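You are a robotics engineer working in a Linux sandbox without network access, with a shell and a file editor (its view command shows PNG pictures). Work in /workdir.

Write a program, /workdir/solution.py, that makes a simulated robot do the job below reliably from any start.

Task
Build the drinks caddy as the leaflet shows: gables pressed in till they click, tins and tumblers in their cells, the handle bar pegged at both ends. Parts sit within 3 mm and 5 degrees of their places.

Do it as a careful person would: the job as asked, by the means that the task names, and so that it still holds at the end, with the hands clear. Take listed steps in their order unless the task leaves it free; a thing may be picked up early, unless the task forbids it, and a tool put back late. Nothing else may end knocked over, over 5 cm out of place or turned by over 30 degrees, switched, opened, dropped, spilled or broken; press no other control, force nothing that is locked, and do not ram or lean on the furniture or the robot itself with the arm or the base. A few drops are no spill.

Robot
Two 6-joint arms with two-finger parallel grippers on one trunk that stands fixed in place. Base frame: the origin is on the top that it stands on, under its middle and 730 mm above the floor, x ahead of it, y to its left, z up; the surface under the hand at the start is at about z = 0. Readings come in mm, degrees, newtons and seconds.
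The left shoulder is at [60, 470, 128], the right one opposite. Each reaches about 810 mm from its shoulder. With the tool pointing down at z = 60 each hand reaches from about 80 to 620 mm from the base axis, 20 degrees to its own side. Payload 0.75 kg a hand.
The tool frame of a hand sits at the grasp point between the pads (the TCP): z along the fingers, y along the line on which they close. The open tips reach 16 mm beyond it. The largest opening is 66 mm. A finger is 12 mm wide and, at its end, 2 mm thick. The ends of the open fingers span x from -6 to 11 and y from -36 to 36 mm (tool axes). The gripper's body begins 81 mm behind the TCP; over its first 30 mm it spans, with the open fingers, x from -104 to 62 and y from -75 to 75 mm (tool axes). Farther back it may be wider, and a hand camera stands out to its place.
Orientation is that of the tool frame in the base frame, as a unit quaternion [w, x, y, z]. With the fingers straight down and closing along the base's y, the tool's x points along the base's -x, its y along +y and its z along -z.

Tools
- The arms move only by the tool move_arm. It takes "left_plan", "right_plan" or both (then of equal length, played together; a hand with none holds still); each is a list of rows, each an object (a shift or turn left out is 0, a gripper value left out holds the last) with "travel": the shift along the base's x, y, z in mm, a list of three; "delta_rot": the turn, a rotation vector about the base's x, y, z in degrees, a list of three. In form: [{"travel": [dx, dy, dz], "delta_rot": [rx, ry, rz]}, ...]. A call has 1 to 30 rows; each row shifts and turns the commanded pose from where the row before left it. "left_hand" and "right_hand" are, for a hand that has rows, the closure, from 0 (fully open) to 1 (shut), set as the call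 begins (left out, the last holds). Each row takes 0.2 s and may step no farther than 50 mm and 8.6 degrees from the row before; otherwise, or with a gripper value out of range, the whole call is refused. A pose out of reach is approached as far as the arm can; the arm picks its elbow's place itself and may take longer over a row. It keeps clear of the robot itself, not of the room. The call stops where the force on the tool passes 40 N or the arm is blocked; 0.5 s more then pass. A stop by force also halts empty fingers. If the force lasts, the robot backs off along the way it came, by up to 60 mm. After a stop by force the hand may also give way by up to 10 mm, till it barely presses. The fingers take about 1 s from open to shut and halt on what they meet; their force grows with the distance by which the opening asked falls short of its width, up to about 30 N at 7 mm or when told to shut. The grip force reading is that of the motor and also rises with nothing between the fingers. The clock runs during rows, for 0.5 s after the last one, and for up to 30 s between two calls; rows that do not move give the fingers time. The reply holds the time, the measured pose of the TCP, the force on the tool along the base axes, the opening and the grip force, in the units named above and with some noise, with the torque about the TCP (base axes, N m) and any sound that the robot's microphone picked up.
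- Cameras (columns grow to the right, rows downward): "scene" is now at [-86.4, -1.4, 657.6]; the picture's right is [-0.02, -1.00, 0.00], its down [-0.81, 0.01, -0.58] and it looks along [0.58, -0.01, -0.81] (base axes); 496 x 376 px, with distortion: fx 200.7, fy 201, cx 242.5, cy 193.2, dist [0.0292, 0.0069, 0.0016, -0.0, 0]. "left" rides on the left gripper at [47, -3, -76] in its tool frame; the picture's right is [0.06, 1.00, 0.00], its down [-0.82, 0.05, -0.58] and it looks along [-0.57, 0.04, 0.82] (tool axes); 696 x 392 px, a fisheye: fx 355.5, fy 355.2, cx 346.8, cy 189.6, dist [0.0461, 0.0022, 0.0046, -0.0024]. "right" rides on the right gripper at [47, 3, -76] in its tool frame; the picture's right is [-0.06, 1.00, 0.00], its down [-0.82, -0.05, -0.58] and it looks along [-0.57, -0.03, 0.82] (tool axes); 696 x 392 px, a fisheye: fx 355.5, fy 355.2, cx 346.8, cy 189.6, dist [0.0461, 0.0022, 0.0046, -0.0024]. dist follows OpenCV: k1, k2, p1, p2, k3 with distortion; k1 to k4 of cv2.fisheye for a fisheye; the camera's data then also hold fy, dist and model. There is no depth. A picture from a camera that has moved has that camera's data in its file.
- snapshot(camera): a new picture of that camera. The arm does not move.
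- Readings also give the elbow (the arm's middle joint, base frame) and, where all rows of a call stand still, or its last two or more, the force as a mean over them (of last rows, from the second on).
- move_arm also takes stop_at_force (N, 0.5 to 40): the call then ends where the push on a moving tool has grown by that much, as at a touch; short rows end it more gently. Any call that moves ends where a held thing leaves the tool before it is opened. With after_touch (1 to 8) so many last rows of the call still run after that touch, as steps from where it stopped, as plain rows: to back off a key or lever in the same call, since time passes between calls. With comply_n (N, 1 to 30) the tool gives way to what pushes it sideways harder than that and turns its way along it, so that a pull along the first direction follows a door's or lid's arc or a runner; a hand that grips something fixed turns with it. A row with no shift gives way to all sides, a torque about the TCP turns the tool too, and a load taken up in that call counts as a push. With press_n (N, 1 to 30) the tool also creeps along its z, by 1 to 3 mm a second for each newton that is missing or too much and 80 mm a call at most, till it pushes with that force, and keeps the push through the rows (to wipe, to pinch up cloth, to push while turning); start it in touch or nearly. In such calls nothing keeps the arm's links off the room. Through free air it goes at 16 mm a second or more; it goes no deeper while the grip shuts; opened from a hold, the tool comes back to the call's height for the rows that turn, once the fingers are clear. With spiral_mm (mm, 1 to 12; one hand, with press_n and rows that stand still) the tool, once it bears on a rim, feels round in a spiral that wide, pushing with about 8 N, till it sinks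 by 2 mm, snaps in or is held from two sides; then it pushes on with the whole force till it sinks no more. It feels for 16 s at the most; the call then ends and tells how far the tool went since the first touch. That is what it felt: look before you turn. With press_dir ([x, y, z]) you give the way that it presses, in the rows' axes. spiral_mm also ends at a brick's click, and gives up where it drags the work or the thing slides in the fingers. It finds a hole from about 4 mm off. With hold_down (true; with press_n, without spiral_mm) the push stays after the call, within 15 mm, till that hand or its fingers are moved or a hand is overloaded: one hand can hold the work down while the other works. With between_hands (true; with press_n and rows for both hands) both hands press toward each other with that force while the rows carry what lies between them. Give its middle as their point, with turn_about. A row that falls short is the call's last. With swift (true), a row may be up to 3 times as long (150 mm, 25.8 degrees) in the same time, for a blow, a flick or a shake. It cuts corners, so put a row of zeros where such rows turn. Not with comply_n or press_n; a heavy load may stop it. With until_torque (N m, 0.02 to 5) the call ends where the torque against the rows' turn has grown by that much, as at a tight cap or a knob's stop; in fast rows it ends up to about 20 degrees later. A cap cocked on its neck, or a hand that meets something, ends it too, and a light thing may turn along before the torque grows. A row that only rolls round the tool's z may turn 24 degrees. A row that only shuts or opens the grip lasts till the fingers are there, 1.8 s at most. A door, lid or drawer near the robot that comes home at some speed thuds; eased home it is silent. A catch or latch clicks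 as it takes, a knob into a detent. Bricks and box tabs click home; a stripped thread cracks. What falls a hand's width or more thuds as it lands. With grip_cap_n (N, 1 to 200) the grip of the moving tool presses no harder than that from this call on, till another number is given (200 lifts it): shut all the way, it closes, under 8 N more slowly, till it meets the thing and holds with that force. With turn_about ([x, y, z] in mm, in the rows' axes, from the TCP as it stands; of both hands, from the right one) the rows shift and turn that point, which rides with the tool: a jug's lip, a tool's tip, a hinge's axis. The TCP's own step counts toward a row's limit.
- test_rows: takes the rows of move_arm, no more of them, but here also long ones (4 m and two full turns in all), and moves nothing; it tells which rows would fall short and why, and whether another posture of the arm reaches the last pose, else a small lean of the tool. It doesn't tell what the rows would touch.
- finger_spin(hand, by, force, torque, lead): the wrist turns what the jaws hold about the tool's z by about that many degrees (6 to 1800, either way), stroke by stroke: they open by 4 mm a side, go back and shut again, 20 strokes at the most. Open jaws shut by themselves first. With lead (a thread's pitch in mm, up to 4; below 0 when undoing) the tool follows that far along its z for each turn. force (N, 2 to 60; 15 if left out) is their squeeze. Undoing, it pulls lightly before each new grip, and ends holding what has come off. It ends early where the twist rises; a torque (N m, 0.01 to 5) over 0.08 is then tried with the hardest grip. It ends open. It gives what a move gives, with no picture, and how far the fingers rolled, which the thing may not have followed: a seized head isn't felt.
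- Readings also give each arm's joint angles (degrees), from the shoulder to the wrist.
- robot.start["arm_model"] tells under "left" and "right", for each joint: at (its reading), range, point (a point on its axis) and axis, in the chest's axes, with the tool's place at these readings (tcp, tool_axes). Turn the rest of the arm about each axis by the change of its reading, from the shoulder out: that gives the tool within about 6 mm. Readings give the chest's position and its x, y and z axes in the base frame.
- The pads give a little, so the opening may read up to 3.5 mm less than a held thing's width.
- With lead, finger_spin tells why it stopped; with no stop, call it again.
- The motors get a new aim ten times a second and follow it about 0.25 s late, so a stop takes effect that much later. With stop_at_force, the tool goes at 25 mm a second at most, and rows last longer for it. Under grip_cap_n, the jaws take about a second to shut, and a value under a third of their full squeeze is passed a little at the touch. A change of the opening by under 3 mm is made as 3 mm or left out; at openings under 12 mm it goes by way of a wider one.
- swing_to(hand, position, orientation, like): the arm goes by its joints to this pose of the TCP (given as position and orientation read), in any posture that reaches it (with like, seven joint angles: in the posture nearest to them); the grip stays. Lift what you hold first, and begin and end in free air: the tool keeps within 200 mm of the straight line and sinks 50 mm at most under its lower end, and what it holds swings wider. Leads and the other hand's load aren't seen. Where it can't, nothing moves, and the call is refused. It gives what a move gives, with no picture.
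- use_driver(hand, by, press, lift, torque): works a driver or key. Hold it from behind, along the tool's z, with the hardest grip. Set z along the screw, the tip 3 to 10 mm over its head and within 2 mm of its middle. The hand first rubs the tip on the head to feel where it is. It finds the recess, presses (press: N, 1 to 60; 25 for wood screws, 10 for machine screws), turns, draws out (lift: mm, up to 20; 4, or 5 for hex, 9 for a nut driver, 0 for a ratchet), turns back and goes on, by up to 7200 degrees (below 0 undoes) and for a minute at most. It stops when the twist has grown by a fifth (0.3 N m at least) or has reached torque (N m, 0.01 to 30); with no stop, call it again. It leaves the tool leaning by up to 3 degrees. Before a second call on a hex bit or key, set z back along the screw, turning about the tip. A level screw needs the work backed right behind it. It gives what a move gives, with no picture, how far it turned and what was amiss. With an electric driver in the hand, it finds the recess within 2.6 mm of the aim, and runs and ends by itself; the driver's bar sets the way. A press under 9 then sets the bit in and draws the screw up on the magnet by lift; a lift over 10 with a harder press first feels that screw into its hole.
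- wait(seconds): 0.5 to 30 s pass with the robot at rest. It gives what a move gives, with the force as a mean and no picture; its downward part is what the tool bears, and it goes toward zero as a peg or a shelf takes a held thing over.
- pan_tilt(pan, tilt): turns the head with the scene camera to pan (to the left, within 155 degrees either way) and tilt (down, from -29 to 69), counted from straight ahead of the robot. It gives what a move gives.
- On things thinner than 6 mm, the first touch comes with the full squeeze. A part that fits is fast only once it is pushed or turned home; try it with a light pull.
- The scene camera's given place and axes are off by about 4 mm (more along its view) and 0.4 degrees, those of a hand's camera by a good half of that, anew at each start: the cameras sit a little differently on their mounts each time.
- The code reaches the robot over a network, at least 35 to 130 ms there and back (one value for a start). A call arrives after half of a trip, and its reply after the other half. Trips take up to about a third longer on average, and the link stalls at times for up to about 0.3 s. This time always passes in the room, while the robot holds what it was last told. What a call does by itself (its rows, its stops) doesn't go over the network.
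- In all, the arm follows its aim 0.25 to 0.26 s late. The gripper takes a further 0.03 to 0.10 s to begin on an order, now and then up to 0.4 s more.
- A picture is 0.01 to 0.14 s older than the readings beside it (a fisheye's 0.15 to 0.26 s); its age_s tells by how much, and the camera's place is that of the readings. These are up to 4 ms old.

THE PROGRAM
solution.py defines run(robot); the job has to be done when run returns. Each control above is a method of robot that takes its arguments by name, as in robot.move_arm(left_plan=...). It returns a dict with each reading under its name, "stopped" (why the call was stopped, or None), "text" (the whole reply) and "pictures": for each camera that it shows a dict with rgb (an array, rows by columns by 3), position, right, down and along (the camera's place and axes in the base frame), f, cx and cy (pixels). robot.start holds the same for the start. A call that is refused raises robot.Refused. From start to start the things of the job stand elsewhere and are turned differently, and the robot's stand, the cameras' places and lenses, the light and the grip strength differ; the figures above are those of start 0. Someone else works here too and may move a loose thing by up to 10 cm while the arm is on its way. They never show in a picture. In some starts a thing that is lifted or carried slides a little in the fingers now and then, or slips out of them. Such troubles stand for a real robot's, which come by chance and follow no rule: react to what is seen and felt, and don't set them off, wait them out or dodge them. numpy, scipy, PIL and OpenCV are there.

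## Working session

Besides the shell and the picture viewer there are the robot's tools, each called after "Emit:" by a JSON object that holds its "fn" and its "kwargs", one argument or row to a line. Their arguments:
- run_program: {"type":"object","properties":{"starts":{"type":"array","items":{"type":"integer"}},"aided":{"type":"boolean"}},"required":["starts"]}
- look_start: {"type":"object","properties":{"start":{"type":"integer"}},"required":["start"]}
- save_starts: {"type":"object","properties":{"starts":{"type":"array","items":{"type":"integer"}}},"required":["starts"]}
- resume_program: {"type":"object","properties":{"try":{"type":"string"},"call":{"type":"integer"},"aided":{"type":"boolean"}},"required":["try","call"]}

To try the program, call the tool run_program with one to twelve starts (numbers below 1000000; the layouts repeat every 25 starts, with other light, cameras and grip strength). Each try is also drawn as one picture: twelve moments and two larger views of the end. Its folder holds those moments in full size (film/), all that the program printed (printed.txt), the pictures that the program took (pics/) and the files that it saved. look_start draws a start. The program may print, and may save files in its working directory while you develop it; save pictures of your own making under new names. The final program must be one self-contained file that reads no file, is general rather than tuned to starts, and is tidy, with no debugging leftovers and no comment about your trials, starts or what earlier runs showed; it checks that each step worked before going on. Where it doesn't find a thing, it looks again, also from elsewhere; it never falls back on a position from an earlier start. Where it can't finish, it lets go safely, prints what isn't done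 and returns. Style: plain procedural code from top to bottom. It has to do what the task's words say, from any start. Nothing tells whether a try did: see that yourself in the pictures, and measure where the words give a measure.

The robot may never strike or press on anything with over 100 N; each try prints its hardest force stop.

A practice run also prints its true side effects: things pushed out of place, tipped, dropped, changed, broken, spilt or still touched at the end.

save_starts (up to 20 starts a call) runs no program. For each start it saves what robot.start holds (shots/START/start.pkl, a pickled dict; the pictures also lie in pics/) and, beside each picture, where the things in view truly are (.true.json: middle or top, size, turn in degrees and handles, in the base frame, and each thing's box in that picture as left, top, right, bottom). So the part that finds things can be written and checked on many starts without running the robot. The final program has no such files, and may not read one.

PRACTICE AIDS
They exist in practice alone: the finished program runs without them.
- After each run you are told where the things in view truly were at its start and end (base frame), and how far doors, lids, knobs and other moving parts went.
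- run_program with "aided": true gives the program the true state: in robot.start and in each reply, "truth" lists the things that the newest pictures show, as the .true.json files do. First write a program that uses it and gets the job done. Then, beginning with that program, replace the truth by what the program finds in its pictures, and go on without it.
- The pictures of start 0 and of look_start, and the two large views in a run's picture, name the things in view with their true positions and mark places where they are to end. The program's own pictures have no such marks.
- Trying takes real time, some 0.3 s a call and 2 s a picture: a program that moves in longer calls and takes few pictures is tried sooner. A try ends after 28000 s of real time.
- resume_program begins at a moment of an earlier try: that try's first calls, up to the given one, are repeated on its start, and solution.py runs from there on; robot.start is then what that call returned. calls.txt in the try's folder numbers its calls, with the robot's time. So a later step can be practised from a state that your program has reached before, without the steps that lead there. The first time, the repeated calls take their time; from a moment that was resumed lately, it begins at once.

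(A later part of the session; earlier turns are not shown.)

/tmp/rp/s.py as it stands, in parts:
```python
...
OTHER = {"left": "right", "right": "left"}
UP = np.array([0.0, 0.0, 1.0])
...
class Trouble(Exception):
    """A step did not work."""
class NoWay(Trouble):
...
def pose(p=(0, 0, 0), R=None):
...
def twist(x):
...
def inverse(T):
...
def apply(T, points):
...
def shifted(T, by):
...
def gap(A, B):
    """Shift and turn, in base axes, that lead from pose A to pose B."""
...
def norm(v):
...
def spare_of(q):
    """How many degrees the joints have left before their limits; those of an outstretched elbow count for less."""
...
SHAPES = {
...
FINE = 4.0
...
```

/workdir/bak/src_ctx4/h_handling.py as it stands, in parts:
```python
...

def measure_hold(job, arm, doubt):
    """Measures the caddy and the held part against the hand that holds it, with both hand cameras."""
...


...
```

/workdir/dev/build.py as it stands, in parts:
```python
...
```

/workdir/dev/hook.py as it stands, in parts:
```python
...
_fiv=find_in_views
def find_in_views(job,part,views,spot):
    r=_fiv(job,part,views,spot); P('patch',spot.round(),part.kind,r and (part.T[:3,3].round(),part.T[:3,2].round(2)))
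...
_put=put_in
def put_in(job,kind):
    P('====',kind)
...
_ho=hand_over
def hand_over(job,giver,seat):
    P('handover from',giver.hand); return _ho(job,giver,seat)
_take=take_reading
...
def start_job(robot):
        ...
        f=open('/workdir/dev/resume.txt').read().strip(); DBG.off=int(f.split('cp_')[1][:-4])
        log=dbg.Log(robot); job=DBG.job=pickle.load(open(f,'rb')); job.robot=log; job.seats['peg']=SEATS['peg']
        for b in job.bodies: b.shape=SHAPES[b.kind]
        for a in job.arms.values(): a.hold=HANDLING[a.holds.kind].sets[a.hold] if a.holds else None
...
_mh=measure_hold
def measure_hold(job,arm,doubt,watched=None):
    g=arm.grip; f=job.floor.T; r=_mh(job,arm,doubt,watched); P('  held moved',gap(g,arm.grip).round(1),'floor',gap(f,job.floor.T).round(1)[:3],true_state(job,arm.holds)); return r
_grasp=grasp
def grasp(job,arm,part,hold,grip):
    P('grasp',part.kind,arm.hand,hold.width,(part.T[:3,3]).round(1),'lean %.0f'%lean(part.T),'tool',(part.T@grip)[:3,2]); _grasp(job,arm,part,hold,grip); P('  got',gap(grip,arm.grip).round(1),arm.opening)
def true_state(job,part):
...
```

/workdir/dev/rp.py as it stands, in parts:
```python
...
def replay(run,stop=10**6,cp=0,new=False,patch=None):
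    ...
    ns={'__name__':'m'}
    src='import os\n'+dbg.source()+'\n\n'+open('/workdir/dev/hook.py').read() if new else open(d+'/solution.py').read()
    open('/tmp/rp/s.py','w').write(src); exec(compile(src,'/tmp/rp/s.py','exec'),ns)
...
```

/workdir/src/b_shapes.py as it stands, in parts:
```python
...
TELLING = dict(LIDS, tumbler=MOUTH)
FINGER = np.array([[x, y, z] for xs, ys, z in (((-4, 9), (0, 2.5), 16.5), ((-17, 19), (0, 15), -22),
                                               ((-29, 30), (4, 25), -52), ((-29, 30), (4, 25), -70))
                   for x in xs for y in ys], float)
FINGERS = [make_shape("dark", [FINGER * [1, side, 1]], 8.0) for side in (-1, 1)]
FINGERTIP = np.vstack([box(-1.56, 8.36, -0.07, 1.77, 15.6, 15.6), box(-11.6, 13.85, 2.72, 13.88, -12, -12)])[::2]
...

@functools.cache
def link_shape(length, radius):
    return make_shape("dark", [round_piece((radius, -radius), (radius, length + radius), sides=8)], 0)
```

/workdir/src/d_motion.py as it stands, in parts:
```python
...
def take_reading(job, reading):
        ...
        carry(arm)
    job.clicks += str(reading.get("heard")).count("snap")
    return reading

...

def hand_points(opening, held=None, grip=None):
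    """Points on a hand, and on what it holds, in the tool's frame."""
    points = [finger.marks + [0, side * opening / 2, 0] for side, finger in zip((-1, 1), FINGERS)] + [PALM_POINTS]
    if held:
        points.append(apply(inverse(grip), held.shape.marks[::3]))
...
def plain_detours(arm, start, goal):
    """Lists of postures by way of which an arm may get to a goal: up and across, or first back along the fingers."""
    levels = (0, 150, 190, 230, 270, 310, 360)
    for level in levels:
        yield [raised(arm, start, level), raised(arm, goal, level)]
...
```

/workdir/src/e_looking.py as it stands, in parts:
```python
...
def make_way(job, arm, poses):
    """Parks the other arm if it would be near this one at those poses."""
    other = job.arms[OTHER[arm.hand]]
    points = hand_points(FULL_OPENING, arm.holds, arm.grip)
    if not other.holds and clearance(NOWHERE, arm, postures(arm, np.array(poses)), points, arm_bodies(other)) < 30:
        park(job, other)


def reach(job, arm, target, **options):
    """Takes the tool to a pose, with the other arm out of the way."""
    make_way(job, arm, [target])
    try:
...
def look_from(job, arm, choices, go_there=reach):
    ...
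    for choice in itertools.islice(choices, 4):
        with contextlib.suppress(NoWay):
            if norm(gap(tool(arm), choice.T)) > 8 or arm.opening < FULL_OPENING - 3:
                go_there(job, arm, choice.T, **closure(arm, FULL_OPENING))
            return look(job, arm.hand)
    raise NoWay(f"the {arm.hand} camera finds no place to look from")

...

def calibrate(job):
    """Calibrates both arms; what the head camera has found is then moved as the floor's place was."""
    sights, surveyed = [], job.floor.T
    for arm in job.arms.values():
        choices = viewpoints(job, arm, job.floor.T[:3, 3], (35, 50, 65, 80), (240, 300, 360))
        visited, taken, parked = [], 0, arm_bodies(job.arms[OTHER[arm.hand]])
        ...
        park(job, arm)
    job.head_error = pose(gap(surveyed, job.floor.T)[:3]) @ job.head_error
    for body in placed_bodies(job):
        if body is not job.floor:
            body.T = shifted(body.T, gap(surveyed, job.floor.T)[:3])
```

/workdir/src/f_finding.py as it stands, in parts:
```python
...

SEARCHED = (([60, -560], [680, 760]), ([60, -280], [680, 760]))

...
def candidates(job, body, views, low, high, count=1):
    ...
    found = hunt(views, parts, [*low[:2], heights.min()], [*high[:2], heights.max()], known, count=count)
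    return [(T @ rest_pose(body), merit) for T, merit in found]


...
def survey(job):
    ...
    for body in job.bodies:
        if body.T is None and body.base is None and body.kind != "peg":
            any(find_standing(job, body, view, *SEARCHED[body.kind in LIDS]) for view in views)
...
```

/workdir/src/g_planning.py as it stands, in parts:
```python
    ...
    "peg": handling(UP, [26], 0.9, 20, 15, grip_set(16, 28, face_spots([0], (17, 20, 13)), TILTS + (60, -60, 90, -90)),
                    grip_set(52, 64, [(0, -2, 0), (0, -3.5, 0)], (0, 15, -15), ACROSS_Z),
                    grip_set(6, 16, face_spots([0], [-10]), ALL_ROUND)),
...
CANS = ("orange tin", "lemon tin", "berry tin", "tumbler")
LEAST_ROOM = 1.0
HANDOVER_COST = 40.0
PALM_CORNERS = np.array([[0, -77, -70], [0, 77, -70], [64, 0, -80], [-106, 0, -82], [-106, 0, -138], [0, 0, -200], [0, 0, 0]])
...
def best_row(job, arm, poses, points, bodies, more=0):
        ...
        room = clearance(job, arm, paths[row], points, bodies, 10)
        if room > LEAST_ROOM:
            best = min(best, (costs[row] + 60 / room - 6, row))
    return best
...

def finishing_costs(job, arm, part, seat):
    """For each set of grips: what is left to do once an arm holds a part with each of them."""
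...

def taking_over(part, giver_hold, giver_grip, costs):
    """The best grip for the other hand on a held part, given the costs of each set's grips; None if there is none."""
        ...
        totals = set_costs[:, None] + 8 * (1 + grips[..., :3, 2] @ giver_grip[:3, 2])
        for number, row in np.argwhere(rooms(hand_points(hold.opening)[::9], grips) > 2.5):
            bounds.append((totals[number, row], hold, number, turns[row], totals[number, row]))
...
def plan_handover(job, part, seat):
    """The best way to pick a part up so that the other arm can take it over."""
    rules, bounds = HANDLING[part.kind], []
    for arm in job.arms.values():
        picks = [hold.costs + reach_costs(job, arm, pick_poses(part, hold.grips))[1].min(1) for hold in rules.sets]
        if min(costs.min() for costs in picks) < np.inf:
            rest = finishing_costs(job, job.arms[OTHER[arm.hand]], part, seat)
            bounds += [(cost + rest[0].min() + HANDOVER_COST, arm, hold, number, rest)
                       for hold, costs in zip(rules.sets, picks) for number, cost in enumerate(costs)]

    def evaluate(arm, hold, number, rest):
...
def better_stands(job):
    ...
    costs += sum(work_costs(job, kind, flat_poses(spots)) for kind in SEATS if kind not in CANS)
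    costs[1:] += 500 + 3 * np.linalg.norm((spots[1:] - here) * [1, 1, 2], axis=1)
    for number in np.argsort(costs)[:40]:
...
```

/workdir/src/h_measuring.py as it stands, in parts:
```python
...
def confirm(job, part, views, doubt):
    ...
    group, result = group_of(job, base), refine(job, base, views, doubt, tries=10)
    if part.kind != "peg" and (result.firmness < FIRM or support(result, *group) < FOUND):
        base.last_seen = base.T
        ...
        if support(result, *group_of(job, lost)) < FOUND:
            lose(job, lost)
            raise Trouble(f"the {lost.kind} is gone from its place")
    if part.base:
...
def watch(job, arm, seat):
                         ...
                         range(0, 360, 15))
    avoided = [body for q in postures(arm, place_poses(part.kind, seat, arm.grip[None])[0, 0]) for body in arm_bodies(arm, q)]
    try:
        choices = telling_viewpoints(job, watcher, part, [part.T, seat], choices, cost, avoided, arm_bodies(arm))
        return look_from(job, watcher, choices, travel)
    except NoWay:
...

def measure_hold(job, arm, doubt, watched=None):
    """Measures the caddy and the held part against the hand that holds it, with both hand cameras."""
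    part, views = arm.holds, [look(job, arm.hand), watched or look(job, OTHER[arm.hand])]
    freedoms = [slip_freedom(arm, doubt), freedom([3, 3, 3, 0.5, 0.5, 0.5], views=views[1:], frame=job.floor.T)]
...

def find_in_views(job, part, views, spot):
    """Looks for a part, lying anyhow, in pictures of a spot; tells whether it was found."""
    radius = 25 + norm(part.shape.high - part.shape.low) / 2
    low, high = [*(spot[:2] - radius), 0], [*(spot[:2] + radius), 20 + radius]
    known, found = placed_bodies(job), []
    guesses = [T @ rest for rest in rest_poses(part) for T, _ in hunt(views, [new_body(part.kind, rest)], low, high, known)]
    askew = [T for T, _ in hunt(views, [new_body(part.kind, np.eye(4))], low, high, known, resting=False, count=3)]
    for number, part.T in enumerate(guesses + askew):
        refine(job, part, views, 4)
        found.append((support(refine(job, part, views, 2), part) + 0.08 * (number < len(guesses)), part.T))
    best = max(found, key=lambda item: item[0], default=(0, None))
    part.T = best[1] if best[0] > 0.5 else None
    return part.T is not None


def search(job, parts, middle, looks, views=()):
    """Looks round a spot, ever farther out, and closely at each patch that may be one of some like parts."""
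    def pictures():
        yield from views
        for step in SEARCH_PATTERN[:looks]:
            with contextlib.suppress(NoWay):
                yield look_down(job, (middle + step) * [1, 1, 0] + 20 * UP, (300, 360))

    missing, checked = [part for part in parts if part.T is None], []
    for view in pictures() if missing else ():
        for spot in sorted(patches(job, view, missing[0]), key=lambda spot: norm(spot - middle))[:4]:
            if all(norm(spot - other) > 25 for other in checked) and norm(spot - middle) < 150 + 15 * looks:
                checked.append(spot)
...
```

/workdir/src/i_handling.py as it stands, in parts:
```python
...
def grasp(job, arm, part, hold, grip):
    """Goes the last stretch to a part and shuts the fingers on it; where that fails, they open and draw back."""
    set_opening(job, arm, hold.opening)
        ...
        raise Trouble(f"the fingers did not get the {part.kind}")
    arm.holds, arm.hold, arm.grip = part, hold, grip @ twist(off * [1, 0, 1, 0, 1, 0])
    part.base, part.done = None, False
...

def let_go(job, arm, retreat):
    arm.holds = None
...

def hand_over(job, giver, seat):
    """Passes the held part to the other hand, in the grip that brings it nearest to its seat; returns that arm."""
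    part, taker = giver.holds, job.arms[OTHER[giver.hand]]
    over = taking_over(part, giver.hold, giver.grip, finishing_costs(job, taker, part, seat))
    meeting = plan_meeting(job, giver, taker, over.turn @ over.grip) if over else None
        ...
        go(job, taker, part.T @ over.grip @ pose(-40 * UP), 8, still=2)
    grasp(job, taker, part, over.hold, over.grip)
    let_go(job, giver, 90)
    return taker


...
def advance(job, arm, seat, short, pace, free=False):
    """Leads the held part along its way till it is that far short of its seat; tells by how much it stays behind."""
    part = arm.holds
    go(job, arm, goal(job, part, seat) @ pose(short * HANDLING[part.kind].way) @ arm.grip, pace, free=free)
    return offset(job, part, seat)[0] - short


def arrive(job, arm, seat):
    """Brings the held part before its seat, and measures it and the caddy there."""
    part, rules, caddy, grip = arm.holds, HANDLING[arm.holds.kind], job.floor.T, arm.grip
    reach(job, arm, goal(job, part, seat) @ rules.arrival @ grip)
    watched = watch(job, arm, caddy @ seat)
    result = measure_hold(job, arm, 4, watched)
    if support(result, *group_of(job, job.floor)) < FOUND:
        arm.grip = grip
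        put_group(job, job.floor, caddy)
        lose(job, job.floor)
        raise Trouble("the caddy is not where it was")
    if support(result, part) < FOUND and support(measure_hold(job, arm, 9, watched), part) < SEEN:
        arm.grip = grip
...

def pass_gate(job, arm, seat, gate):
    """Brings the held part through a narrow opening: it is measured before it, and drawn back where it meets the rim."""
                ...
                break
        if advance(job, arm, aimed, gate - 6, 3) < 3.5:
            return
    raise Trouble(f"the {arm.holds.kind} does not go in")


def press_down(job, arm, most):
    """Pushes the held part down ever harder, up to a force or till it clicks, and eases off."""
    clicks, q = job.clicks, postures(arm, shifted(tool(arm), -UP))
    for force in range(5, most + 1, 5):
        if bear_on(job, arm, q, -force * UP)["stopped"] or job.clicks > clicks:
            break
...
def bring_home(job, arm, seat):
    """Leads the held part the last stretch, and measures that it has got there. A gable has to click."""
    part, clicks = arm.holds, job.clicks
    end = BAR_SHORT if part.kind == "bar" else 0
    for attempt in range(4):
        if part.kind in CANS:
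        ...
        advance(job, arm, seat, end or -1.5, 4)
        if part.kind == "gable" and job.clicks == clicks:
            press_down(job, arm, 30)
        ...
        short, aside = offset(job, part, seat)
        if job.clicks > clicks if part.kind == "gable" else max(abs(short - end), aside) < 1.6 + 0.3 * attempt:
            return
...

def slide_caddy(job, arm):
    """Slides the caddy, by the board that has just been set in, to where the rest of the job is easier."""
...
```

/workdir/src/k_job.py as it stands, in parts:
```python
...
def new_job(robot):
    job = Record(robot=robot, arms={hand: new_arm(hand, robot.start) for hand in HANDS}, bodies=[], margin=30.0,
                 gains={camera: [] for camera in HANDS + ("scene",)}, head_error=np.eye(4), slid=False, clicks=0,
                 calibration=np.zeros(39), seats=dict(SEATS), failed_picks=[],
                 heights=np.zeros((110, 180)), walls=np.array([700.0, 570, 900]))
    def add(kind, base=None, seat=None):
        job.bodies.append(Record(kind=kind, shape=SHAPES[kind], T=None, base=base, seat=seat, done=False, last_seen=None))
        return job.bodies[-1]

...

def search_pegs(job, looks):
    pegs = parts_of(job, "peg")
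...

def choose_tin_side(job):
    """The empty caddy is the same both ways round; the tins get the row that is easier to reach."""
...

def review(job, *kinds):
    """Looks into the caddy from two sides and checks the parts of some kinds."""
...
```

```bash
cd /workdir && cat dev/ed.py && cat > /tmp/e1.py <<'EOF'
import sys; sys.path.insert(0,'dev')
from ed import *
# A: finger model
cut('b','FINGER = np.array','FINGERS = ','''FINGER_SECTIONS = np.array([(-29, 30, 4, 25, -70), (-29, 30, 4, 25, -52), (-16, 17, 0, 15, -22), (-2.5, 9, 0, 2.5, 16.5)])
FINGER = np.vstack([box(*section, section[-1])[::2] for section in FINGER_SECTIONS])
''')
sub('b','FINGERS = [make_shape("dark", [FINGER * [1, side, 1]], 8.0) for side in (-1, 1)]','FINGERS = [make_shape("dark", [FINGER * [1, side, 1]], 0) for side in (-1, 1)]')
cut('d','def hand_points','    if held:','''@functools.cache
def finger_points():
    """Points all over the skin of a finger."""
    points = []
    for z in (16.5, 12, 6, -1, -8, -15, -22, -30, -39, -49, -59, -70):
        x0, x1, y0, y1 = (np.interp(z, FINGER_SECTIONS[:, 4], column) for column in FINGER_SECTIONS.T[:4])
        points += [(x, y, z) for x in np.linspace(x0, x1, int((x1 - x0) / 9) + 2) for y in (y0, y1)]
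        points += [(x, (y0 + y1) / 2, z) for x in (x0, x1) if y1 - y0 > 9]
    return np.array(points)


def hand_points(opening, held=None, grip=None):
    """Points on a hand, and on what it holds, in the tool's frame."""
    points = [(finger_points() + [0, opening / 2, 0]) * [1, side, 1] for side in (-1, 1)] + [PALM_POINTS]
''')
# clicks
sub('d','''    job.clicks += str(reading.get("heard")).count("snap")''','''    job.clicked |= "snap" in str(reading.get("heard"))''')
sub('k','slid=False, clicks=0,','stand=None, clicked=False,')
sub('k','failed_picks=[],','failed_picks=[], empty_spots=[],')
# carrying level
sub('d','''    levels = (0, 150, 190, 230, 270, 310, 360)
''','''    lowest = tool(arm, goal)[2, 3] if arm.holds else 0
    levels = [lowest] + [level for level in (150, 190, 230, 270, 310, 360) if level > lowest]
''')
# B: relaxed room
sub('g','''        if room > LEAST_ROOM:
            best = min(best, (costs[row] + 60 / room - 6, row))''','''        if room > -DEEPEST_GRAZE:
            best = min(best, (costs[row] + 60 / max(room, LEAST_ROOM) - 6 + 30 * max(0, LEAST_ROOM - room), row))''')
sub('g','LEAST_ROOM = 1.0\n','LEAST_ROOM, DEEPEST_GRAZE = 1.0, 1.5\n')
sub('g','grip_set(52, 64, [(0, -2, 0), (0, -3.5, 0)], (0, 15, -15), ACROSS_Z)','grip_set(52, 64, [(0, -2, 0), (0, -3.5, 0), (2.5, -2, 0), (-2.5, -2, 0)], TILTS[:5], ACROSS_Z)')
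# I: lookahead
cut('g','def finishing_costs','def taking_over','''def placing_costs(job, part, seat):
    """For each hand: what it costs to set a part into a seat with each of its first grips."""
    hold = HANDLING[part.kind].sets[0]
    return {hand: hold.costs + [place_choice(job, arm, part, seat, grip).cost for grip in hold.grips]
            for hand, arm in job.arms.items()}


def passing_cost(hand, placing):
    """What it costs at the least to hand a part on, and back if need be, and then to set it in."""
    return min(HANDOVER_COST + placing[OTHER[hand]].min(), 2 * HANDOVER_COST + placing[hand].min())


def finishing_costs(hand, kind, placing):
    """For each set of grips: what is left to do once a hand holds a part with each of them."""
    costs = [hold.costs + passing_cost(hand, placing) + 10 for hold in HANDLING[kind].sets]
    return [np.minimum(costs[0], placing[hand])] + costs[1:]


''')
sub('g','''    rules, bounds = HANDLING[part.kind], []
    for arm in job.arms.values():
        picks = [hold.costs + reach_costs(job, arm, pick_poses(part, hold.grips))[1].min(1) for hold in rules.sets]
        if min(costs.min() for costs in picks) < np.inf:
            rest = finishing_costs(job, job.arms[OTHER[arm.hand]], part, seat)
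            bounds += [(cost + rest[0].min() + HANDOVER_COST, arm, hold, number, rest)
                       for hold, costs in zip(rules.sets, picks) for number, cost in enumerate(costs)]
''','''    rules, placing, bounds = HANDLING[part.kind], placing_costs(job, part, seat), []
    for arm in job.arms.values():
        picks = [hold.costs + reach_costs(job, arm, pick_poses(part, hold.grips))[1].min(1) for hold in rules.sets]
        rest = finishing_costs(OTHER[arm.hand], part.kind, placing)
        bounds += [(cost + rest[0].min() + HANDOVER_COST, arm, hold, number, rest)
                   for hold, costs in zip(rules.sets, picks) for number, cost in enumerate(costs)]
''')
sub('g','''        for number, row in np.argwhere(rooms(hand_points(hold.opening)[::9], grips) > 2.5):''','''        for number, row in np.argwhere(rooms(hand_points(hold.opening)[::11], grips) > 2.5):''')
sub('g','''    costs[1:] += 500 + 3 * np.linalg.norm((spots[1:] - here) * [1, 1, 2], axis=1)''','''    costs[1:] += 500 * len(group_of(job, job.floor)[1:]) + 3 * np.linalg.norm((spots[1:] - here) * [1, 1, 2], axis=1)''')
s=open('src/g_planning.py').read()+'''

def drag_rows(job, arm, way, hold):
    """Joint angles, a row apart, that slide the caddy along a way, with the tool at that pose in the caddy's frame."""
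    stops = [job.floor.T] + [shifted(T, (job.floor.T[2, 3] - T[2, 3] - 2) * UP) for T in flat_poses(way[[7, 15]])]
    return [q for A, B in zip(stops, stops[1:]) for q in line(arm, A @ hold, B @ hold, 8)]


def plan_drag(job):
    """A way to a better place for the caddy, and a grip on one of its boards that leads it there; None if there is none."""
    group, picks = group_of(job, job.floor), None
    bodies, points = fixed_obstacles(job, group + [arm.holds for arm in job.arms.values()]), hand_points(6)
    for way in better_stands(job):
        picks = picks or sorted((pick_choice(job, arm, board, HANDLING[board.kind].sets[0], number)
                                 for board in group if board.kind in ("divider", "gable")
                                 for arm in job.arms.values() if not arm.holds
                                 for number in range(len(HANDLING[board.kind].sets[0].grips))),
                                key=lambda pick: pick.cost + 0.4 * norm((pick.part.seat @ pick.turn @ pick.grip)[:3, 3]))
        for pick in [pick for pick in picks if pick.cost < 2 * HANDOVER_COST][:40]:
            with contextlib.suppress(NoWay):
                path = drag_rows(job, pick.arm, way, pick.part.seat @ pick.turn @ pick.grip)
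                if spare_of(np.array(path)).min() > 4 and clearance(job, pick.arm, path[::2], points, bodies) > 5:
                    return Record(**vars(pick), way=way)
    return None
'''
open('src/g_planning.py','w').write(s)

# handling
sub('i','''    """Goes the last stretch to a part and shuts the fingers on it; where that fails, they open and draw back."""''','''    """Goes the last stretch to a part, shuts the fingers on it and returns the grip as it has come out.

    Where that fails, they open and draw back."""''')
cut('i','    arm.holds, arm.hold, arm.grip = part, hold, grip @','def let_go','''    return grip @ twist(off * [1, 0, 1, 0, 1, 0])


def seize(job, plan):
    """Looks at a part from the side and from before the grasp, and grasps it; returns the grip."""
    arm, part, grip = plan.arm, plan.part, plan.turn @ plan.grip
    first = inspect(job, arm, part, postures(arm, part.T @ grip))
    confirm(job, part, [first], 8)
    job.failed_picks.append(plan)
    reach(job, arm, part.T @ grip @ pose(-50 * UP))
    confirm(job, part, [look(job, arm.hand)] + [first] * (part.kind == "peg"), 2)
    if spare_of(postures(arm, pick_poses(part, grip[None])[0, 0])).min() < 1.5:
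        raise Trouble(f"the {part.kind} is out of reach with this grip")
    grip = inverse(plan.turn) @ grasp(job, arm, part, plan.hold, grip)
    job.failed_picks.clear()
    return grip


def take(job, plan):
    arm, part = plan.arm, plan.part
    arm.grip, arm.holds, arm.hold = seize(job, plan), part, plan.hold
    part.base, part.done, part.came_from = None, False, part.T
    go(job, arm, shifted(tool(arm), 45 * UP), 10, free=False)


''')
sub('i','def hand_over(job, giver, seat):','def hand_over(job, giver, placing):')
sub('i','finishing_costs(job, taker, part, seat)','finishing_costs(taker.hand, part.kind, placing)')
sub('i','''    grasp(job, taker, part, over.hold, over.grip)
''','''    taker.grip, taker.holds, taker.hold = grasp(job, taker, part, over.hold, over.grip), part, over.hold
''')
cut('i','def arrive','    if support(result, *group_of(job, job.floor)) < FOUND:','''def arrive(job, arm, seat):
    """Brings the held part above the caddy and, if that stands as it did, before its seat; measures both there."""
    part, grip = arm.holds, arm.grip
    before = goal(job, part, seat) @ HANDLING[part.kind].arrival
    top = max(apply(body.T, body.shape.corners)[:, 2].max() for body in group_of(job, job.floor))
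    level = (before @ grip)[2, 3] + top + 15 - apply(before, part.shape.corners)[:, 2].min()
    reach(job, arm, tool(arm, raised(arm, postures(arm, before @ grip), level)))
    confirm(job, job.floor, [watch(job, arm, job.floor.T @ seat)], 5)
    travel(job, arm, goal(job, part, seat) @ HANDLING[part.kind].arrival @ grip)
    caddy, watched = job.floor.T, look(job, OTHER[arm.hand])
    result = measure_hold(job, arm, 4, watched)
''')
sub('i','''        if advance(job, arm, aimed, gate - 6, 3) < 3.5:
            return
''','''        if advance(job, arm, aimed, gate - 6, 3) < 3.5:
            return
        if attempt % 2 and arm.holds.kind != "bar":
            feel_round(job, arm)
            if offset(job, arm.holds, seat)[0] < gate - 3:
                return
''')
sub('i','def pass_gate(','''def feel_round(job, arm):
    """Lets the held part, which bears on a rim, feel round for the opening, and measures where that has led."""
    send(job, arm, [], 10, press_n=6, spiral_mm=4, press_dir=[0, 0, -1])
    lose_command(arm)
    measure_hold(job, arm, 7)
    measure_hold(job, arm, 2)


def pass_gate(''')
sub('i','''    clicks, q = job.clicks, postures(arm, shifted(tool(arm), -UP))''','''    q = postures(arm, shifted(tool(arm), -UP))''')
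sub('i','''["stopped"] or job.clicks > clicks:''','''["stopped"] or job.clicked:''')
sub('i','''    part, clicks = arm.holds, job.clicks
    end = BAR_SHORT if part.kind == "bar" else 0
''','''    part = arm.holds
    end = BAR_SHORT if part.kind == "bar" else 0
''')
sub('i','''part.kind == "gable" and job.clicks == clicks:''','''part.kind == "gable" and not job.clicked:''')
sub('i','''if job.clicks > clicks if part.kind''','''if job.clicked if part.kind''')
sub('i','''    arrive(job, arm, seat)
    try:''','''    arrive(job, arm, seat)
    job.clicked = False
    try:''')
s=open('src/i_handling.py').read(); s=s[:s.index('def slide_caddy')]+'''def move_caddy(job):
    """Slides the caddy, by one of its boards, to where the rest of the job is clearly easier, if there is such a place."""
    job.stand, plan = job.floor.T, plan_drag(job)
    if plan:
        arm = plan.arm
        seize(job, plan)
        hold = inverse(job.floor.T) @ tool(arm)
        try:
            park(job, job.arms[OTHER[arm.hand]])
            follow(job, arm, drag_rows(job, arm, plan.way, hold), still=2, free=False)
        finally:
            job.stand = tool(arm) @ inverse(hold)
            put_group(job, job.floor, job.stand)
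            let_go(job, arm, HANDLING[plan.part.kind].retreat)
        confirm(job, job.floor, [look(job, arm.hand)], 5)
'''
open('src/i_handling.py','w').write(s)

# searching
sub('h','''            lose(job, lost)
''','''            job.empty_spots += [(lost.kind, lost.T[:2, 3])] * (lost.kind in SEATS)
            lose(job, lost)
''')
sub('f','''    return [(T @ rest_pose(body), merit) for T, merit in found]''','''    return [(T @ rest_pose(body), merit) for T, merit in found
            if not any(kind == body.kind and norm(T[:2, 3] - spot) < 25 for kind, spot in job.empty_spots)]''')
sub('f','''        if body.T is None and body.base is None and body.kind != "peg":''','''        if body.T is None and body.base is None and body.kind in STANDING:''')
sub('f','SEARCHED = ','STANDING = ("floor", "plate rack", "rail rack", "bar", "tumbler", *LIDS)\nSEARCHED = ')
sub('h','''    if part.kind != "peg" and (result.firmness''','''    if base.kind in STANDING and (result.firmness''')
cut('h','def find_in_views','def search(','''def find_in_views(job, part, views, spot):
    """Looks for a part in pictures of a spot: lying anyhow, where it was taken from, or in a seat. Tells whether it is there."""
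    radius = 25 + norm(part.shape.high - part.shape.low) / 2
    low, high = [*(spot[:2] - radius), 0], [*(spot[:2] + radius), 20 + radius]
    known, found = placed_bodies(job), []
    guesses = [part.came_from] + [job.floor.T @ seat for seat in open_seats(job, part.kind)]
    guesses = [T for T in guesses if T is not None and norm(T[:2, 3] - spot[:2]) < radius]
    guesses += [T @ rest for rest in rest_poses(part) for T, _ in hunt(views, [new_body(part.kind, rest)], low, high, known)]
    askew = [T for T, _ in hunt(views, [new_body(part.kind, np.eye(4))], low, high, known, resting=False, count=3)]
    part.base = None
    for number, part.T in enumerate(guesses + askew):
        refine(job, part, views, 4, tries=3)
        found.append((support(refine(job, part, views, 2), part) + 0.08 * (number < len(guesses)), part.T))
    best = max(found, key=lambda item: item[0], default=(0, None))
    part.T = best[1] if best[0] > 0.5 else None
    return part.T is not None


def look_closely(job, part, spot):
    """Looks for a part in two close pictures of a spot; tells whether it is there."""
    with contextlib.suppress(NoWay):
        views = look_twice(job, spot * [1, 1, 0] + 25 * UP, (210, 260) if part.kind == "peg" else (280, 330))
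        return find_in_views(job, part, views, spot)
    return False


''')
sub('h','''                with contextlib.suppress(NoWay):
                    close = look_twice(job, spot, (210, 260) if missing[0].kind == "peg" else (280, 330))
                    if find_in_views(job, missing[0], close, spot):
                        checked[-1] = missing.pop(0).T[:3, 3]
''','''                if look_closely(job, missing[0], spot):
                    checked[-1] = missing.pop(0).T[:3, 3]
''')
# job
sub('k','''        job.bodies.append(Record(kind=kind, shape=SHAPES[kind], T=None, base=base, seat=seat, done=False, last_seen=None))''','''        job.bodies.append(Record(kind=kind, shape=SHAPES[kind], T=None, base=base, seat=seat, done=False,
                                 last_seen=None, came_from=None))''')
cut('k','def search_pegs','def choose_tin_side','''def get_bearings(job):
    """Finds the parts with the head camera, maps the room and calibrates the arms."""
    job.head_error = np.eye(4)
    for body in job.bodies:
        body.T = None
    views = survey(job)
    if any(body.T is None for body in [job.floor] + job.racks):
        raise Trouble("the caddy's floor or a rack of its parts is not to be seen")
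    map_room(job, views)
    calibrate(job)


def prepare(job):
    for tries_left in (3, 2, 1, 0):
        try:
            get_bearings(job)
            break
        except Trouble as trouble:
            if not tries_left:
                raise
            print(f"Trying again: {trouble}.")
    job.margin = 15
    search(job, parts_of(job, "peg"), peg_block(job), 4)


def peg_block(job):
    rack = job.racks[1]
    return apply(rack.last_seen if rack.T is None else rack.T, [0, 50, 0])


def find_part(job, part):
    """Looks for a part where it was last, then with the head camera, then all round."""
    if part.last_seen is None:
        middle = peg_block(job) if part.kind == "peg" else job.floor.T[:3, 3]
    else:
        middle = apply(part.last_seen, (part.shape.low + part.shape.high) / 2)
        if look_closely(job, part, middle):
            return
    search(job, [part], middle, len(SEARCH_PATTERN), [] if part.kind == "peg" else survey(job))


def find_missing(job, kind):
    """Looks for the caddy if it is lost, and for a part of a kind if it is lost or no other is at hand."""
    if job.floor.T is None:
        survey(job)
    if job.floor.T is None:
        raise Trouble("the caddy is not to be seen")
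    for part in parts_of(job, kind):
        if part.T is None and not holder(job) and (part.last_seen is not None or not loose_parts(job, kind)):
            find_part(job, part)
    if not loose_parts(job, kind):
        raise Trouble(f"no {kind} is to be found")


''')
cut('k','def put_in','def review','''def pick_up(job, kind):
    if kind in CANS and not any(can.done for can in parts_of(job, *CANS)):
        choose_tin_side(job)
    job.plan = next_transfer(job, kind)
    if job.plan is None:
        job.stand = None
        for part in loose_parts(job, kind):
            lose(job, part)
        raise Trouble(f"no arm can get at the {kind}")
    take(job, job.plan)


def get_ready(job, seat):
    """Has the held part change hands till it is held well for a seat; returns the arm and the seat, suitably turned."""
    for _ in range(4):
        arm = holder(job)
        part, placing = arm.holds, placing_costs(job, arm.holds, seat)
        place = place_choice(job, arm, part, seat, arm.grip)
        if arm.hold is HANDLING[part.kind].sets[0] and place.cost < passing_cost(arm.hand, placing) + 25:
            return arm, seat @ place.turn
        if passing_cost(arm.hand, placing) == np.inf:
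            break
        hand_over(job, arm, placing)
    job.stand = None
    raise Trouble(f"no arm can take the {part.kind} to its place")


def put_in(job, kind):
    """Puts one more part of a kind into the caddy, beginning with the one in hand if there is one."""
    find_missing(job, kind)
    shifted_since = job.stand is None or norm(gap(job.stand, job.floor.T)) > 25 and not holder(job)
    if shifted_since and group_of(job, job.floor)[1:]:
        move_caddy(job)
    if not holder(job):
        pick_up(job, kind)
    arm, seat = get_ready(job, job.plan.seat)
    part = arm.holds
    set_in(job, arm, seat)
    if kind == "peg" and len(open_seats(job, kind)) > 1:
        draw_bar_home(job, arm, seat)
    part.done, part.base = True, job.floor
    part.seat = inverse(job.floor.T) @ (part.T if kind == "bar" else goal(job, part, seat))
    let_go(job, arm, HANDLING[kind].retreat)
    check_seats(job, [part] if kind in CANS else [], [look(job, arm.hand)])


''')
sub('i','''    """Passes the held part to the other hand, in the grip that brings it nearest to its seat; returns that arm."""''','''    """Passes the held part to the other hand, in the grip that leaves least to do."""''')
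sub('i','''    let_go(job, giver, 90)
    return taker
''','''    let_go(job, giver, 90)
''')
sub('e','''    sights, surveyed = [], job.floor.T
''','''    sights, surveyed = [], job.floor.T
    solve_calibration(job, sights)
''')
sub('e','''    job.head_error = pose(gap(surveyed, job.floor.T)[:3]) @ job.head_error
    for body in placed_bodies(job):
        if body is not job.floor:
            body.T = shifted(body.T, gap(surveyed, job.floor.T)[:3])
''','''    again = new_body("floor", surveyed)
    result = fit([look(job, "scene")], [again], [again], [freedom([3, 3, 0.1, 0.1, 0.1, 1.5], [again])], (5, 3, 3))
    if support(result, again) < FOUND or norm(gap(surveyed, again.T)) > 4:
        raise Trouble("the caddy's floor has been moved")
    job.head_error = pose(gap(surveyed, job.floor.T)[:3]) @ job.head_error
    for body in placed_bodies(job):
        if body is not job.floor:
            body.T = shifted(body.T, gap(surveyed, job.floor.T)[:3])
''')
EOF
python /tmp/e1.py && python dev/lint.py; sed -n '/^def freedom/,/^def among/p' src/c_vision.py; cat dev/x6.py
```

```text
def sub(f,a,b,n=1):
    f=[x for x in __import__('os').listdir('/workdir/src') if x.startswith(f)][0]
    s=open('/workdir/src/'+f).read(); assert s.count(a)>=1,(f,a); open('/workdir/src/'+f,'w').write(s.replace(a,b) if n==0 else s.replace(a,b,n))
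def cut(f,a,b,new):
    """replace from marker a up to (not including) marker b"""
    f=[x for x in __import__('os').listdir('/workdir/src') if x.startswith(f)][0]
    s=open('/workdir/src/'+f).read(); i=s.index(a); j=len(s) if b is None else s.index(b,i+1); open('/workdir/src/'+f,'w').write(s[:i]+new+s[j:])
unused ['FINGER', 'FINGERTIP', 'RIM_SECTION', 'angle', 'time']
long 
def freedom(spread, bodies=(), views=(), frame=None):
    """A way in which some bodies and cameras may be off together: three shifts and three turns in a frame."""
    frame = (list(bodies) + list(views))[0].T if frame is None else frame
    return Record(spread=np.array(spread, float), bodies=list(bodies), views=list(views), frame=frame.copy())


def among(thing, things):
MOST_TROUBLES=5
def run(robot):
  try:
    job=start_job(robot); build(job); P('BUILT'); print('BUILT')
  except Exception as e: P(traceback.format_exc()); print('FAILED',repr(e)[:100]); job=DBG.job
  leave(job)
  P('cpu',time.process_time())
```

```bash
cd /workdir && cat > /tmp/e2.py <<'EOF'
import sys; sys.path.insert(0,'dev')
from ed import *
cut('e','    again = new_body("floor", surveyed)','        raise Trouble("the caddy\'s floor has been moved")','''    after, shown_after = head_sight(job, surveyed)
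    if shown_after < 0.6 * shown or norm(gap(before, after)) > 3:
''')
sub('e','''    solve_calibration(job, sights)
    for arm''','''    before, shown = head_sight(job, surveyed)
    solve_calibration(job, sights)
    for arm''')
sub('e','def calibrate(job):','''def head_sight(job, near):
    """Where, near some pose, the head camera sees the caddy's floor, and how well."""
    floor = new_body("floor", near)
    result = fit([look(job, "scene")], [floor], [floor], [freedom([3, 3, 0.1, 0.1, 0.1, 1.5], [floor])], (5, 3, 3))
    return floor.T, support(result, floor)


def calibrate(job):''')
sub('h','''    with contextlib.suppress(NoWay):
        return look_with(arm)
    near = job.arms[OTHER[arm.hand]].q
    return look_with(job.arms[OTHER[arm.hand]])
''','''    other = job.arms[OTHER[arm.hand]]
    try:
        return look_with(arm)
    except NoWay:
        if other.holds:
            raise
    near = other.q
    return look_with(other)
''')
cut('h','    avoided = [body for q in postures(arm, place_poses','        return look_from(job, watcher','''    path = postures(arm, place_poses(part.kind, seat, arm.grip[None])[0, 0])
    avoided = [body for q in [(arm.q + path[0]) / 2, *path] for body in arm_bodies(arm, q)]
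    try:
        choices = telling_viewpoints(job, watcher, part, [seat @ rules.arrival, seat], choices, cost, avoided, arm_bodies(arm, path[0]))
''')
sub('h','def measure_hold(job, arm, doubt, watched=None):','def measure_hold(job, arm, doubt):')
sub('h','watched or look(job, OTHER[arm.hand])','look(job, OTHER[arm.hand])')
sub('i','''    confirm(job, job.floor, [watch(job, arm, job.floor.T @ seat)], 5)
    travel(job, arm, goal(job, part, seat) @ HANDLING[part.kind].arrival @ grip)
    caddy, watched = job.floor.T, look(job, OTHER[arm.hand])
    result = measure_hold(job, arm, 4, watched)
''','''    confirm(job, job.floor, [watch(job, arm, job.floor.T @ seat), look(job, arm.hand)], 5)
    travel(job, arm, goal(job, part, seat) @ HANDLING[part.kind].arrival @ grip, winding=True)
    caddy = job.floor.T
    result = measure_hold(job, arm, 4)
''')
sub('i','measure_hold(job, arm, 9, watched)','measure_hold(job, arm, 9)')
sub('i','''        arm = plan.arm
        seize(job, plan)
        hold = inverse(job.floor.T) @ tool(arm)
        try:
            park(job, job.arms[OTHER[arm.hand]])
''','''        arm, other = plan.arm, job.arms[OTHER[plan.arm.hand]]
        park(job, other)
        seize(job, plan)
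        hold = inverse(job.floor.T) @ tool(arm)
        try:
            park(job, other)
''')
s=open('dev/hook.py').read()
s=s.replace('''def hand_over(job,giver,seat):
    P('handover from',giver.hand); return _ho(job,giver,seat)''','''def hand_over(job,giver,placing):
    P('handover from',giver.hand,{h:round(c.min()) if c.min()<1e3 else None for h,c in placing.items()}); return _ho(job,giver,placing)
_mc=move_caddy
def move_caddy(job):
    a=spot_of(job.floor.T).round(); _mc(job); P('move_caddy',a,spot_of(job.floor.T).round())
_fr=feel_round
def feel_round(job,arm):
    P('SPIRAL'); _fr(job,arm)
_watch=watch
def watch(job,arm,seat):
    v=look(job,'scene'); f=job.floor.T; r=refine(job,job.floor,[v],4); g=group_of(job,job.floor)
    P('HEAD %.2f %d'%(support(r,*g),sum(len(m.hits) for m in r.marks)),gap(f,job.floor.T).round()[[0,1,5]]); put_group(job,job.floor,f)
    return _watch(job,arm,seat)
_nt=next_transfer
def next_transfer(job,kind):
    t=time.process_time(); p=_nt(job,kind); P('plan',p and (p.arm.hand,round(p.cost)),'%.1fs'%(time.process_time()-t)); return p''')
s=s.replace('def measure_hold(job,arm,doubt,watched=None):','def measure_hold(job,arm,doubt):').replace('_mh(job,arm,doubt,watched)','_mh(job,arm,doubt)')
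s=s.replace("_grasp(job,arm,part,hold,grip); P('  got',gap(grip,arm.grip).round(1),arm.opening)","g=_grasp(job,arm,part,hold,grip); P('  got',gap(grip,g).round(1),arm.opening); return g")
s=s.replace("job.seats['peg']=SEATS['peg']\n","job.seats['peg']=SEATS['peg']; upgrade(job)\n")
s+='''
def upgrade(job):
    for k,v in dict(stand=job.floor.T,clicked=False,empty_spots=[]).items(): vars(job).setdefault(k,v)
    for b in job.bodies: vars(b).setdefault('came_from',None)
'''
open('dev/hook.py','w').write(s)
EOF
python /tmp/e2.py && python dev/lint.py; cat dev/ov.py | head -40; ls runs/035_start104/cp_* runs/035_start106/cp_* runs/035_start103/cp_* 2>/dev/null| tr '\n' ' '; ls
```

```text
unused ['FINGER', 'FINGERTIP', 'RIM_SECTION', 'angle', 'time']
long 
import sys; sys.path.insert(0,'/workdir/dev')
from dbg import *
exec(source())
def draw(view,bodies,scale=2,col=(0,255,255)):
    im=cv2.resize(view.rgb.clip(0,255).astype(np.uint8),None,fx=scale,fy=scale,interpolation=cv2.INTER_CUBIC)
    eye=view.T[:3,3]
    for b in bodies:
        s=b.shape; p=apply(b.T,s.marks); r=unit(p-eye); f1=((s.one@b.T[:3,:3].T)*r).sum(1)<0; f2=((s.two@b.T[:3,:3].T)*r).sum(1)<0
        ok=np.where((s.one*s.two).sum(1)>.9,f1!=f2,f1|f2)
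        d=cast(bodies,eye,r)[0]; ok&=d>np.linalg.norm(p-eye,axis=1)-1
        for u in project(view,p[ok]):
            if abs(u).max()<3000: cv2.circle(im,tuple(int(c) for c in np.round(((u+.5)*scale-.5)*16)),14,col,-1,cv2.LINE_AA,4)
    return im[::-1,::-1].copy() if view.fisheye else im
import json
KIND={'caddy floor':'floor','handle bar':'bar','handle peg':'peg','orange powder tin':'orange tin','lemon powder tin':'lemon tin','berry powder tin':'berry tin','steel tumbler':'tumbler'}
def from_truth(things,racks=True):
    out=[]; seen=set()
    for t in things:
        k=KIND.get(t['name'],t['name']); c=np.array(t['centre'],float)
        if k not in SHAPES or (k,tuple(c)) in seen: continue
        seen.add((k,tuple(c)))
        R=rz(t['yaw']+(90 if k in('divider','gable') else 0)); s=SHAPES[k]
        b=new_body(k,pose(c-R@((s.low+s.high)/2),R)); b.tilt=t['tilt']; out.append(b)
    if racks:
        m=[b for b in out if b.kind=='middle rail']; sr=[b for b in out if b.kind=='side rail']
        if m and sr:
            T=m[0].T.copy(); T[2,3]=0
            if apply(inverse(T),sr[0].T[:3,3])[1]>0: T=T@pose(R=rz(180))
            out.append(new_body('rail rack',T))
        d=sorted([b for b in out if b.kind=='divider'],key=lambda b:b.T[1,3])
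        if len(d)==2:
            T=d[0].T.copy(); T[2,3]=0
            if T[1,1]<0: T=T@pose(R=rz(180))
            out.append(new_body('plate rack',T@pose([0,67.5,0])))
    return out
def shot(s):
    S=pickle.load(open(f'/workdir/shots/{s}/start.pkl','rb')); th=[]
    for c in ['scene','left','right']: th+=json.load(open(f'/workdir/shots/{s}/pics/000_{c}.true.json'))['things']
    return S,from_truth(th)
SHOTS=list(range(30))+list(range(50,55))+list(range(75,80))
runs/035_start103/cp_109.pkl runs/035_start103/cp_120.pkl runs/035_start103/cp_124.pkl runs/035_start103/cp_151.pkl runs/035_start103/cp_186.pkl runs/035_start103/cp_188.pkl runs/035_start103/cp_203.pkl runs/035_start103/cp_52.pkl runs/035_start103/cp_82.pkl runs/035_start104/cp_113.pkl runs/035_start104/cp_163.pkl runs/035_start104/cp_195.pkl runs/035_start104/cp_206.pkl runs/035_start104/cp_235.pkl runs/035_start104/cp_262.pkl runs/035_start104/cp_291.pkl runs/035_start104/cp_325.pkl runs/035_start104/cp_357.pkl runs/035_start104/cp_390.pkl runs/035_start104/cp_423.pkl runs/035_start104/cp_454.pkl runs/035_start104/cp_494.pkl runs/035_start104/cp_52.pkl runs/035_start104/cp_526.pkl runs/035_start104/cp_564.pkl runs/035_start104/cp_569.pkl runs/035_start104/cp_85.pkl runs/035_start106/cp_112.pkl runs/035_start106/cp_142.pkl runs/035_start106/cp_178.pkl runs/035_start106/cp_206.pkl runs/035_start106/cp_234.pkl runs/035_start106/cp_311.pkl runs/035_start106/cp_377.pkl runs/035_start106/cp_443.pkl runs/035_start106/cp_451.pkl runs/035_start106/cp_465.pkl runs/035_start106/cp_53.pkl runs/035_start106/cp_83.pkl bak
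dev
lg
pics
runs
shots
solution.py
src
start0
tab.py
tr
v
```

```bash
cd /workdir && sed -n '/^def cp/,/^def /p' dev/ov.py | head -20; cat > /tmp/t1.py <<'EOF'
import sys; sys.path.insert(0,'/workdir/dev')
from ov import *
import time
for name,kind in (('035_start106/cp_83','divider'),('035_start106/cp_234','side rail'),('035_start104/cp_569','peg'),('035_start103/cp_203','gable')):
    job=cp(name); job.empty_spots=[]; job.failed_picks=[]
    for a in job.arms.values(): a.holds=None
    t=time.time(); p=plan_drag(job); print(name,spot_of(job.floor.T).round(),p and (p.arm.hand,p.part.kind,round(p.cost),p.way[-1]),round(time.time()-t,1))
    t=time.time(); p=next_transfer(job,kind); print('  ',p and (p.arm.hand,p.part.kind,round(p.cost),p.hold.width),round(time.time()-t,1), len(hand_points(20)))
EOF
python /tmp/t1.py
```

```text
def cp(f):
    j=pickle.load(open('/workdir/runs/'+f+'.pkl','rb'))
    for b in j.bodies: b.shape=SHAPES[b.kind]
    return j
_cp=cp
def cp(f):
035_start106/cp_83 [193.  60.  88.] None 5.9
   ('left', 'divider', 29, 6) 0.4 506
035_start106/cp_234 [193.  61.  88.] None 5.2
   ('right', 'side rail', 144, 6) 0.9 506
035_start104/cp_569 [210.  41.  61.] None 1.3
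   ('right', 'peg', 181, 52) 14.7 506
035_start103/cp_203 [122. 134.  20.] None 5.5
   ('right', 'gable', 278, 42) 0.1 506
```

```bash
cd /workdir && cat > /tmp/t1.py <<'EOF'
import sys; sys.path.insert(0,'/workdir/dev')
from ov import *
import time
for name,kind in (('035_start106/cp_83','divider'),('035_start103/cp_203','gable'),('035_start103/cp_124','gable')):
    job=cp(name); job.empty_spots=[]; job.failed_picks=[]
    for a in job.arms.values(): a.holds=None
    free,here=free_table(job, group_of(job, job.floor)), spot_of(job.floor.T)
    print(name,here.round(),'room',room_on_table(free,here[None]),{k:int(work_costs(job,k,job.floor.T[None])[0]**.5) for k in SEATS})
    spots = np.array(list(itertools.product(range(190, 360, 20), range(-60, 260, 20), range(-90, 90, 10))), float)
    ok=spots[room_on_table(free, spots) > 16]; print(len(ok),ok.min(0) if len(ok) else 0,ok.max(0) if len(ok) else 0)
    for w in itertools.islice(better_stands(job),3): print('   ',w[7],w[-1],{k:int(work_costs(job,k,flat_poses(w[-1:]))[0]**.5) for k in SEATS})
    im=cv2.cvtColor(np.uint8((free>0)*255),cv2.COLOR_GRAY2BGR)
    cv2.polylines(im,[cv2.convexHull(np.int32((apply(job.floor.T,OUTLINE)[:,:2]-CORNER)[:,::-1]/FINE))],True,(0,0,255))
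    ims=globals().setdefault('ims',[]); ims.append(im[50:250,100:380][::-1,::-1])
cv2.imwrite('v/a.png',cv2.resize(np.hstack(ims),None,fx=1.3,fy=1.3))
EOF
python /tmp/t1.py
```

```text
035_start106/cp_83 [193.  60.  88.] room [19.67] {'divider': 27, 'gable': 16, 'middle rail': 21, 'side rail': 30, 'orange tin': 12, 'lemon tin': 8, 'berry tin': 8, 'tumbler': 34, 'bar': 33, 'peg': 32}
345 [190.  20. -90.] [310. 160.  80.]
035_start103/cp_203 [122. 134.  20.] room [0.] {'divider': 0, 'gable': 68, 'middle rail': 21, 'side rail': 29, 'orange tin': 7, 'lemon tin': 8, 'berry tin': 8, 'tumbler': 41, 'bar': 37, 'peg': 29}
468 [190. 140. -90.] [330. 240.  80.]Traceback (most recent call last):
  File "/tmp/t1.py", line 7, in <module>
    free,here=free_table(job, group_of(job, job.floor)), spot_of(job.floor.T)
                                                         ~~~~~~~^^^^^^^^^^^^^
  File "<string>", line 1724, in spot_of
TypeError: 'NoneType' object is not subscriptable
```

View /workdir/v/a.png

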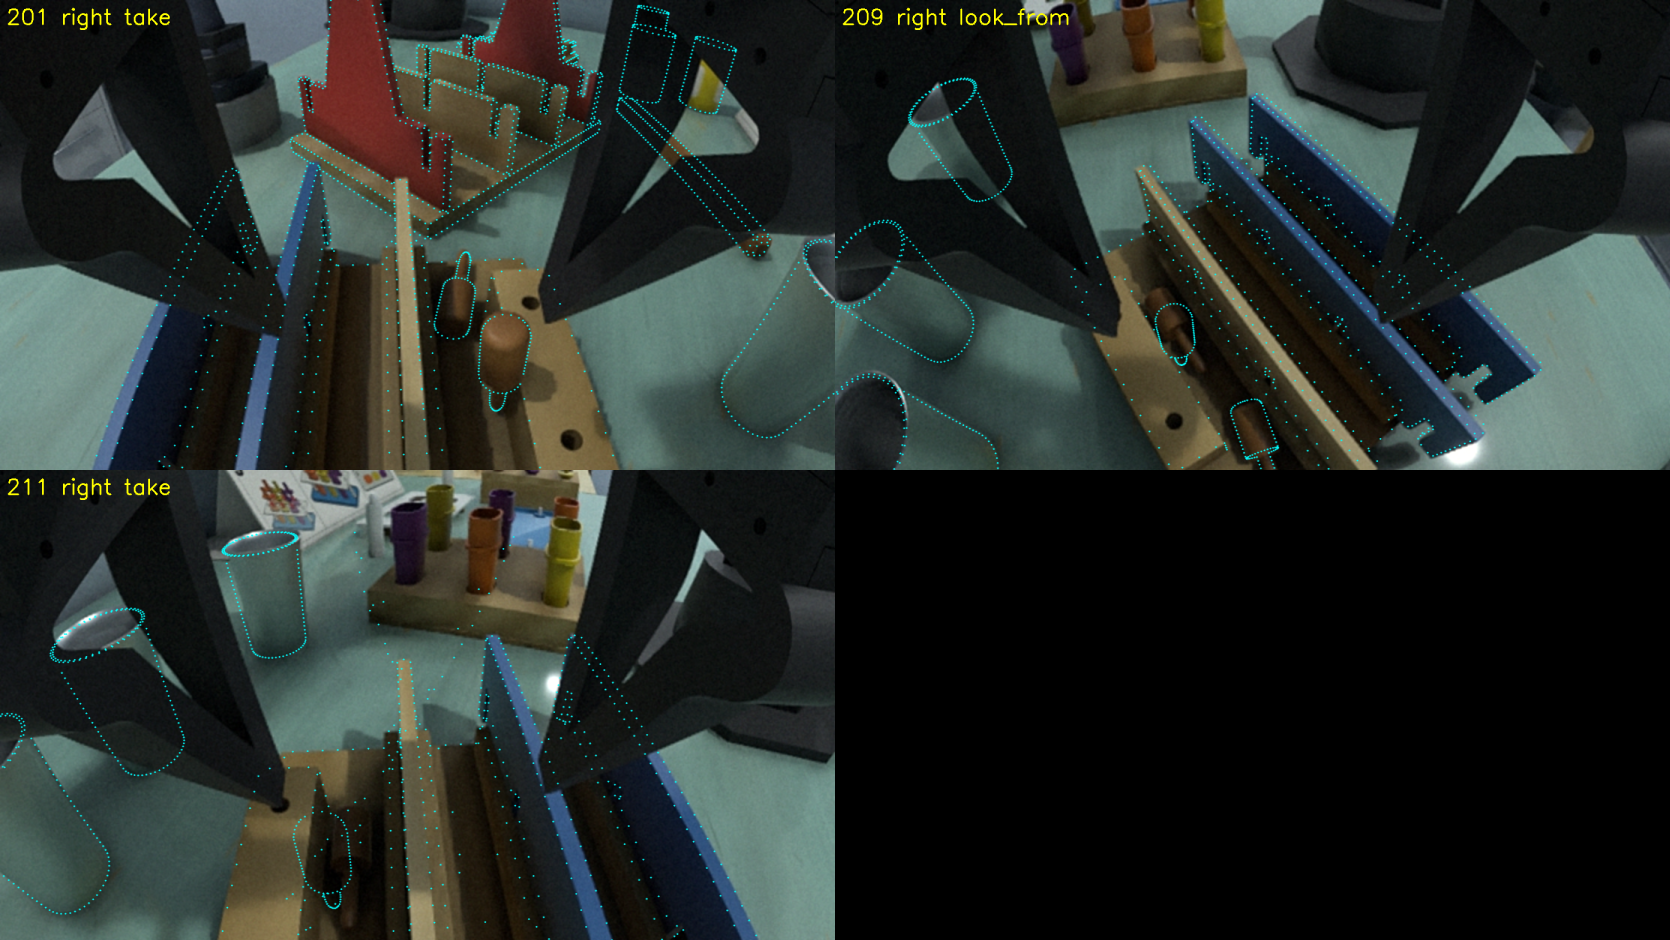

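```bash
cd /workdir && python dev/build.py dev/x6.py
```

```text
(no output)
```

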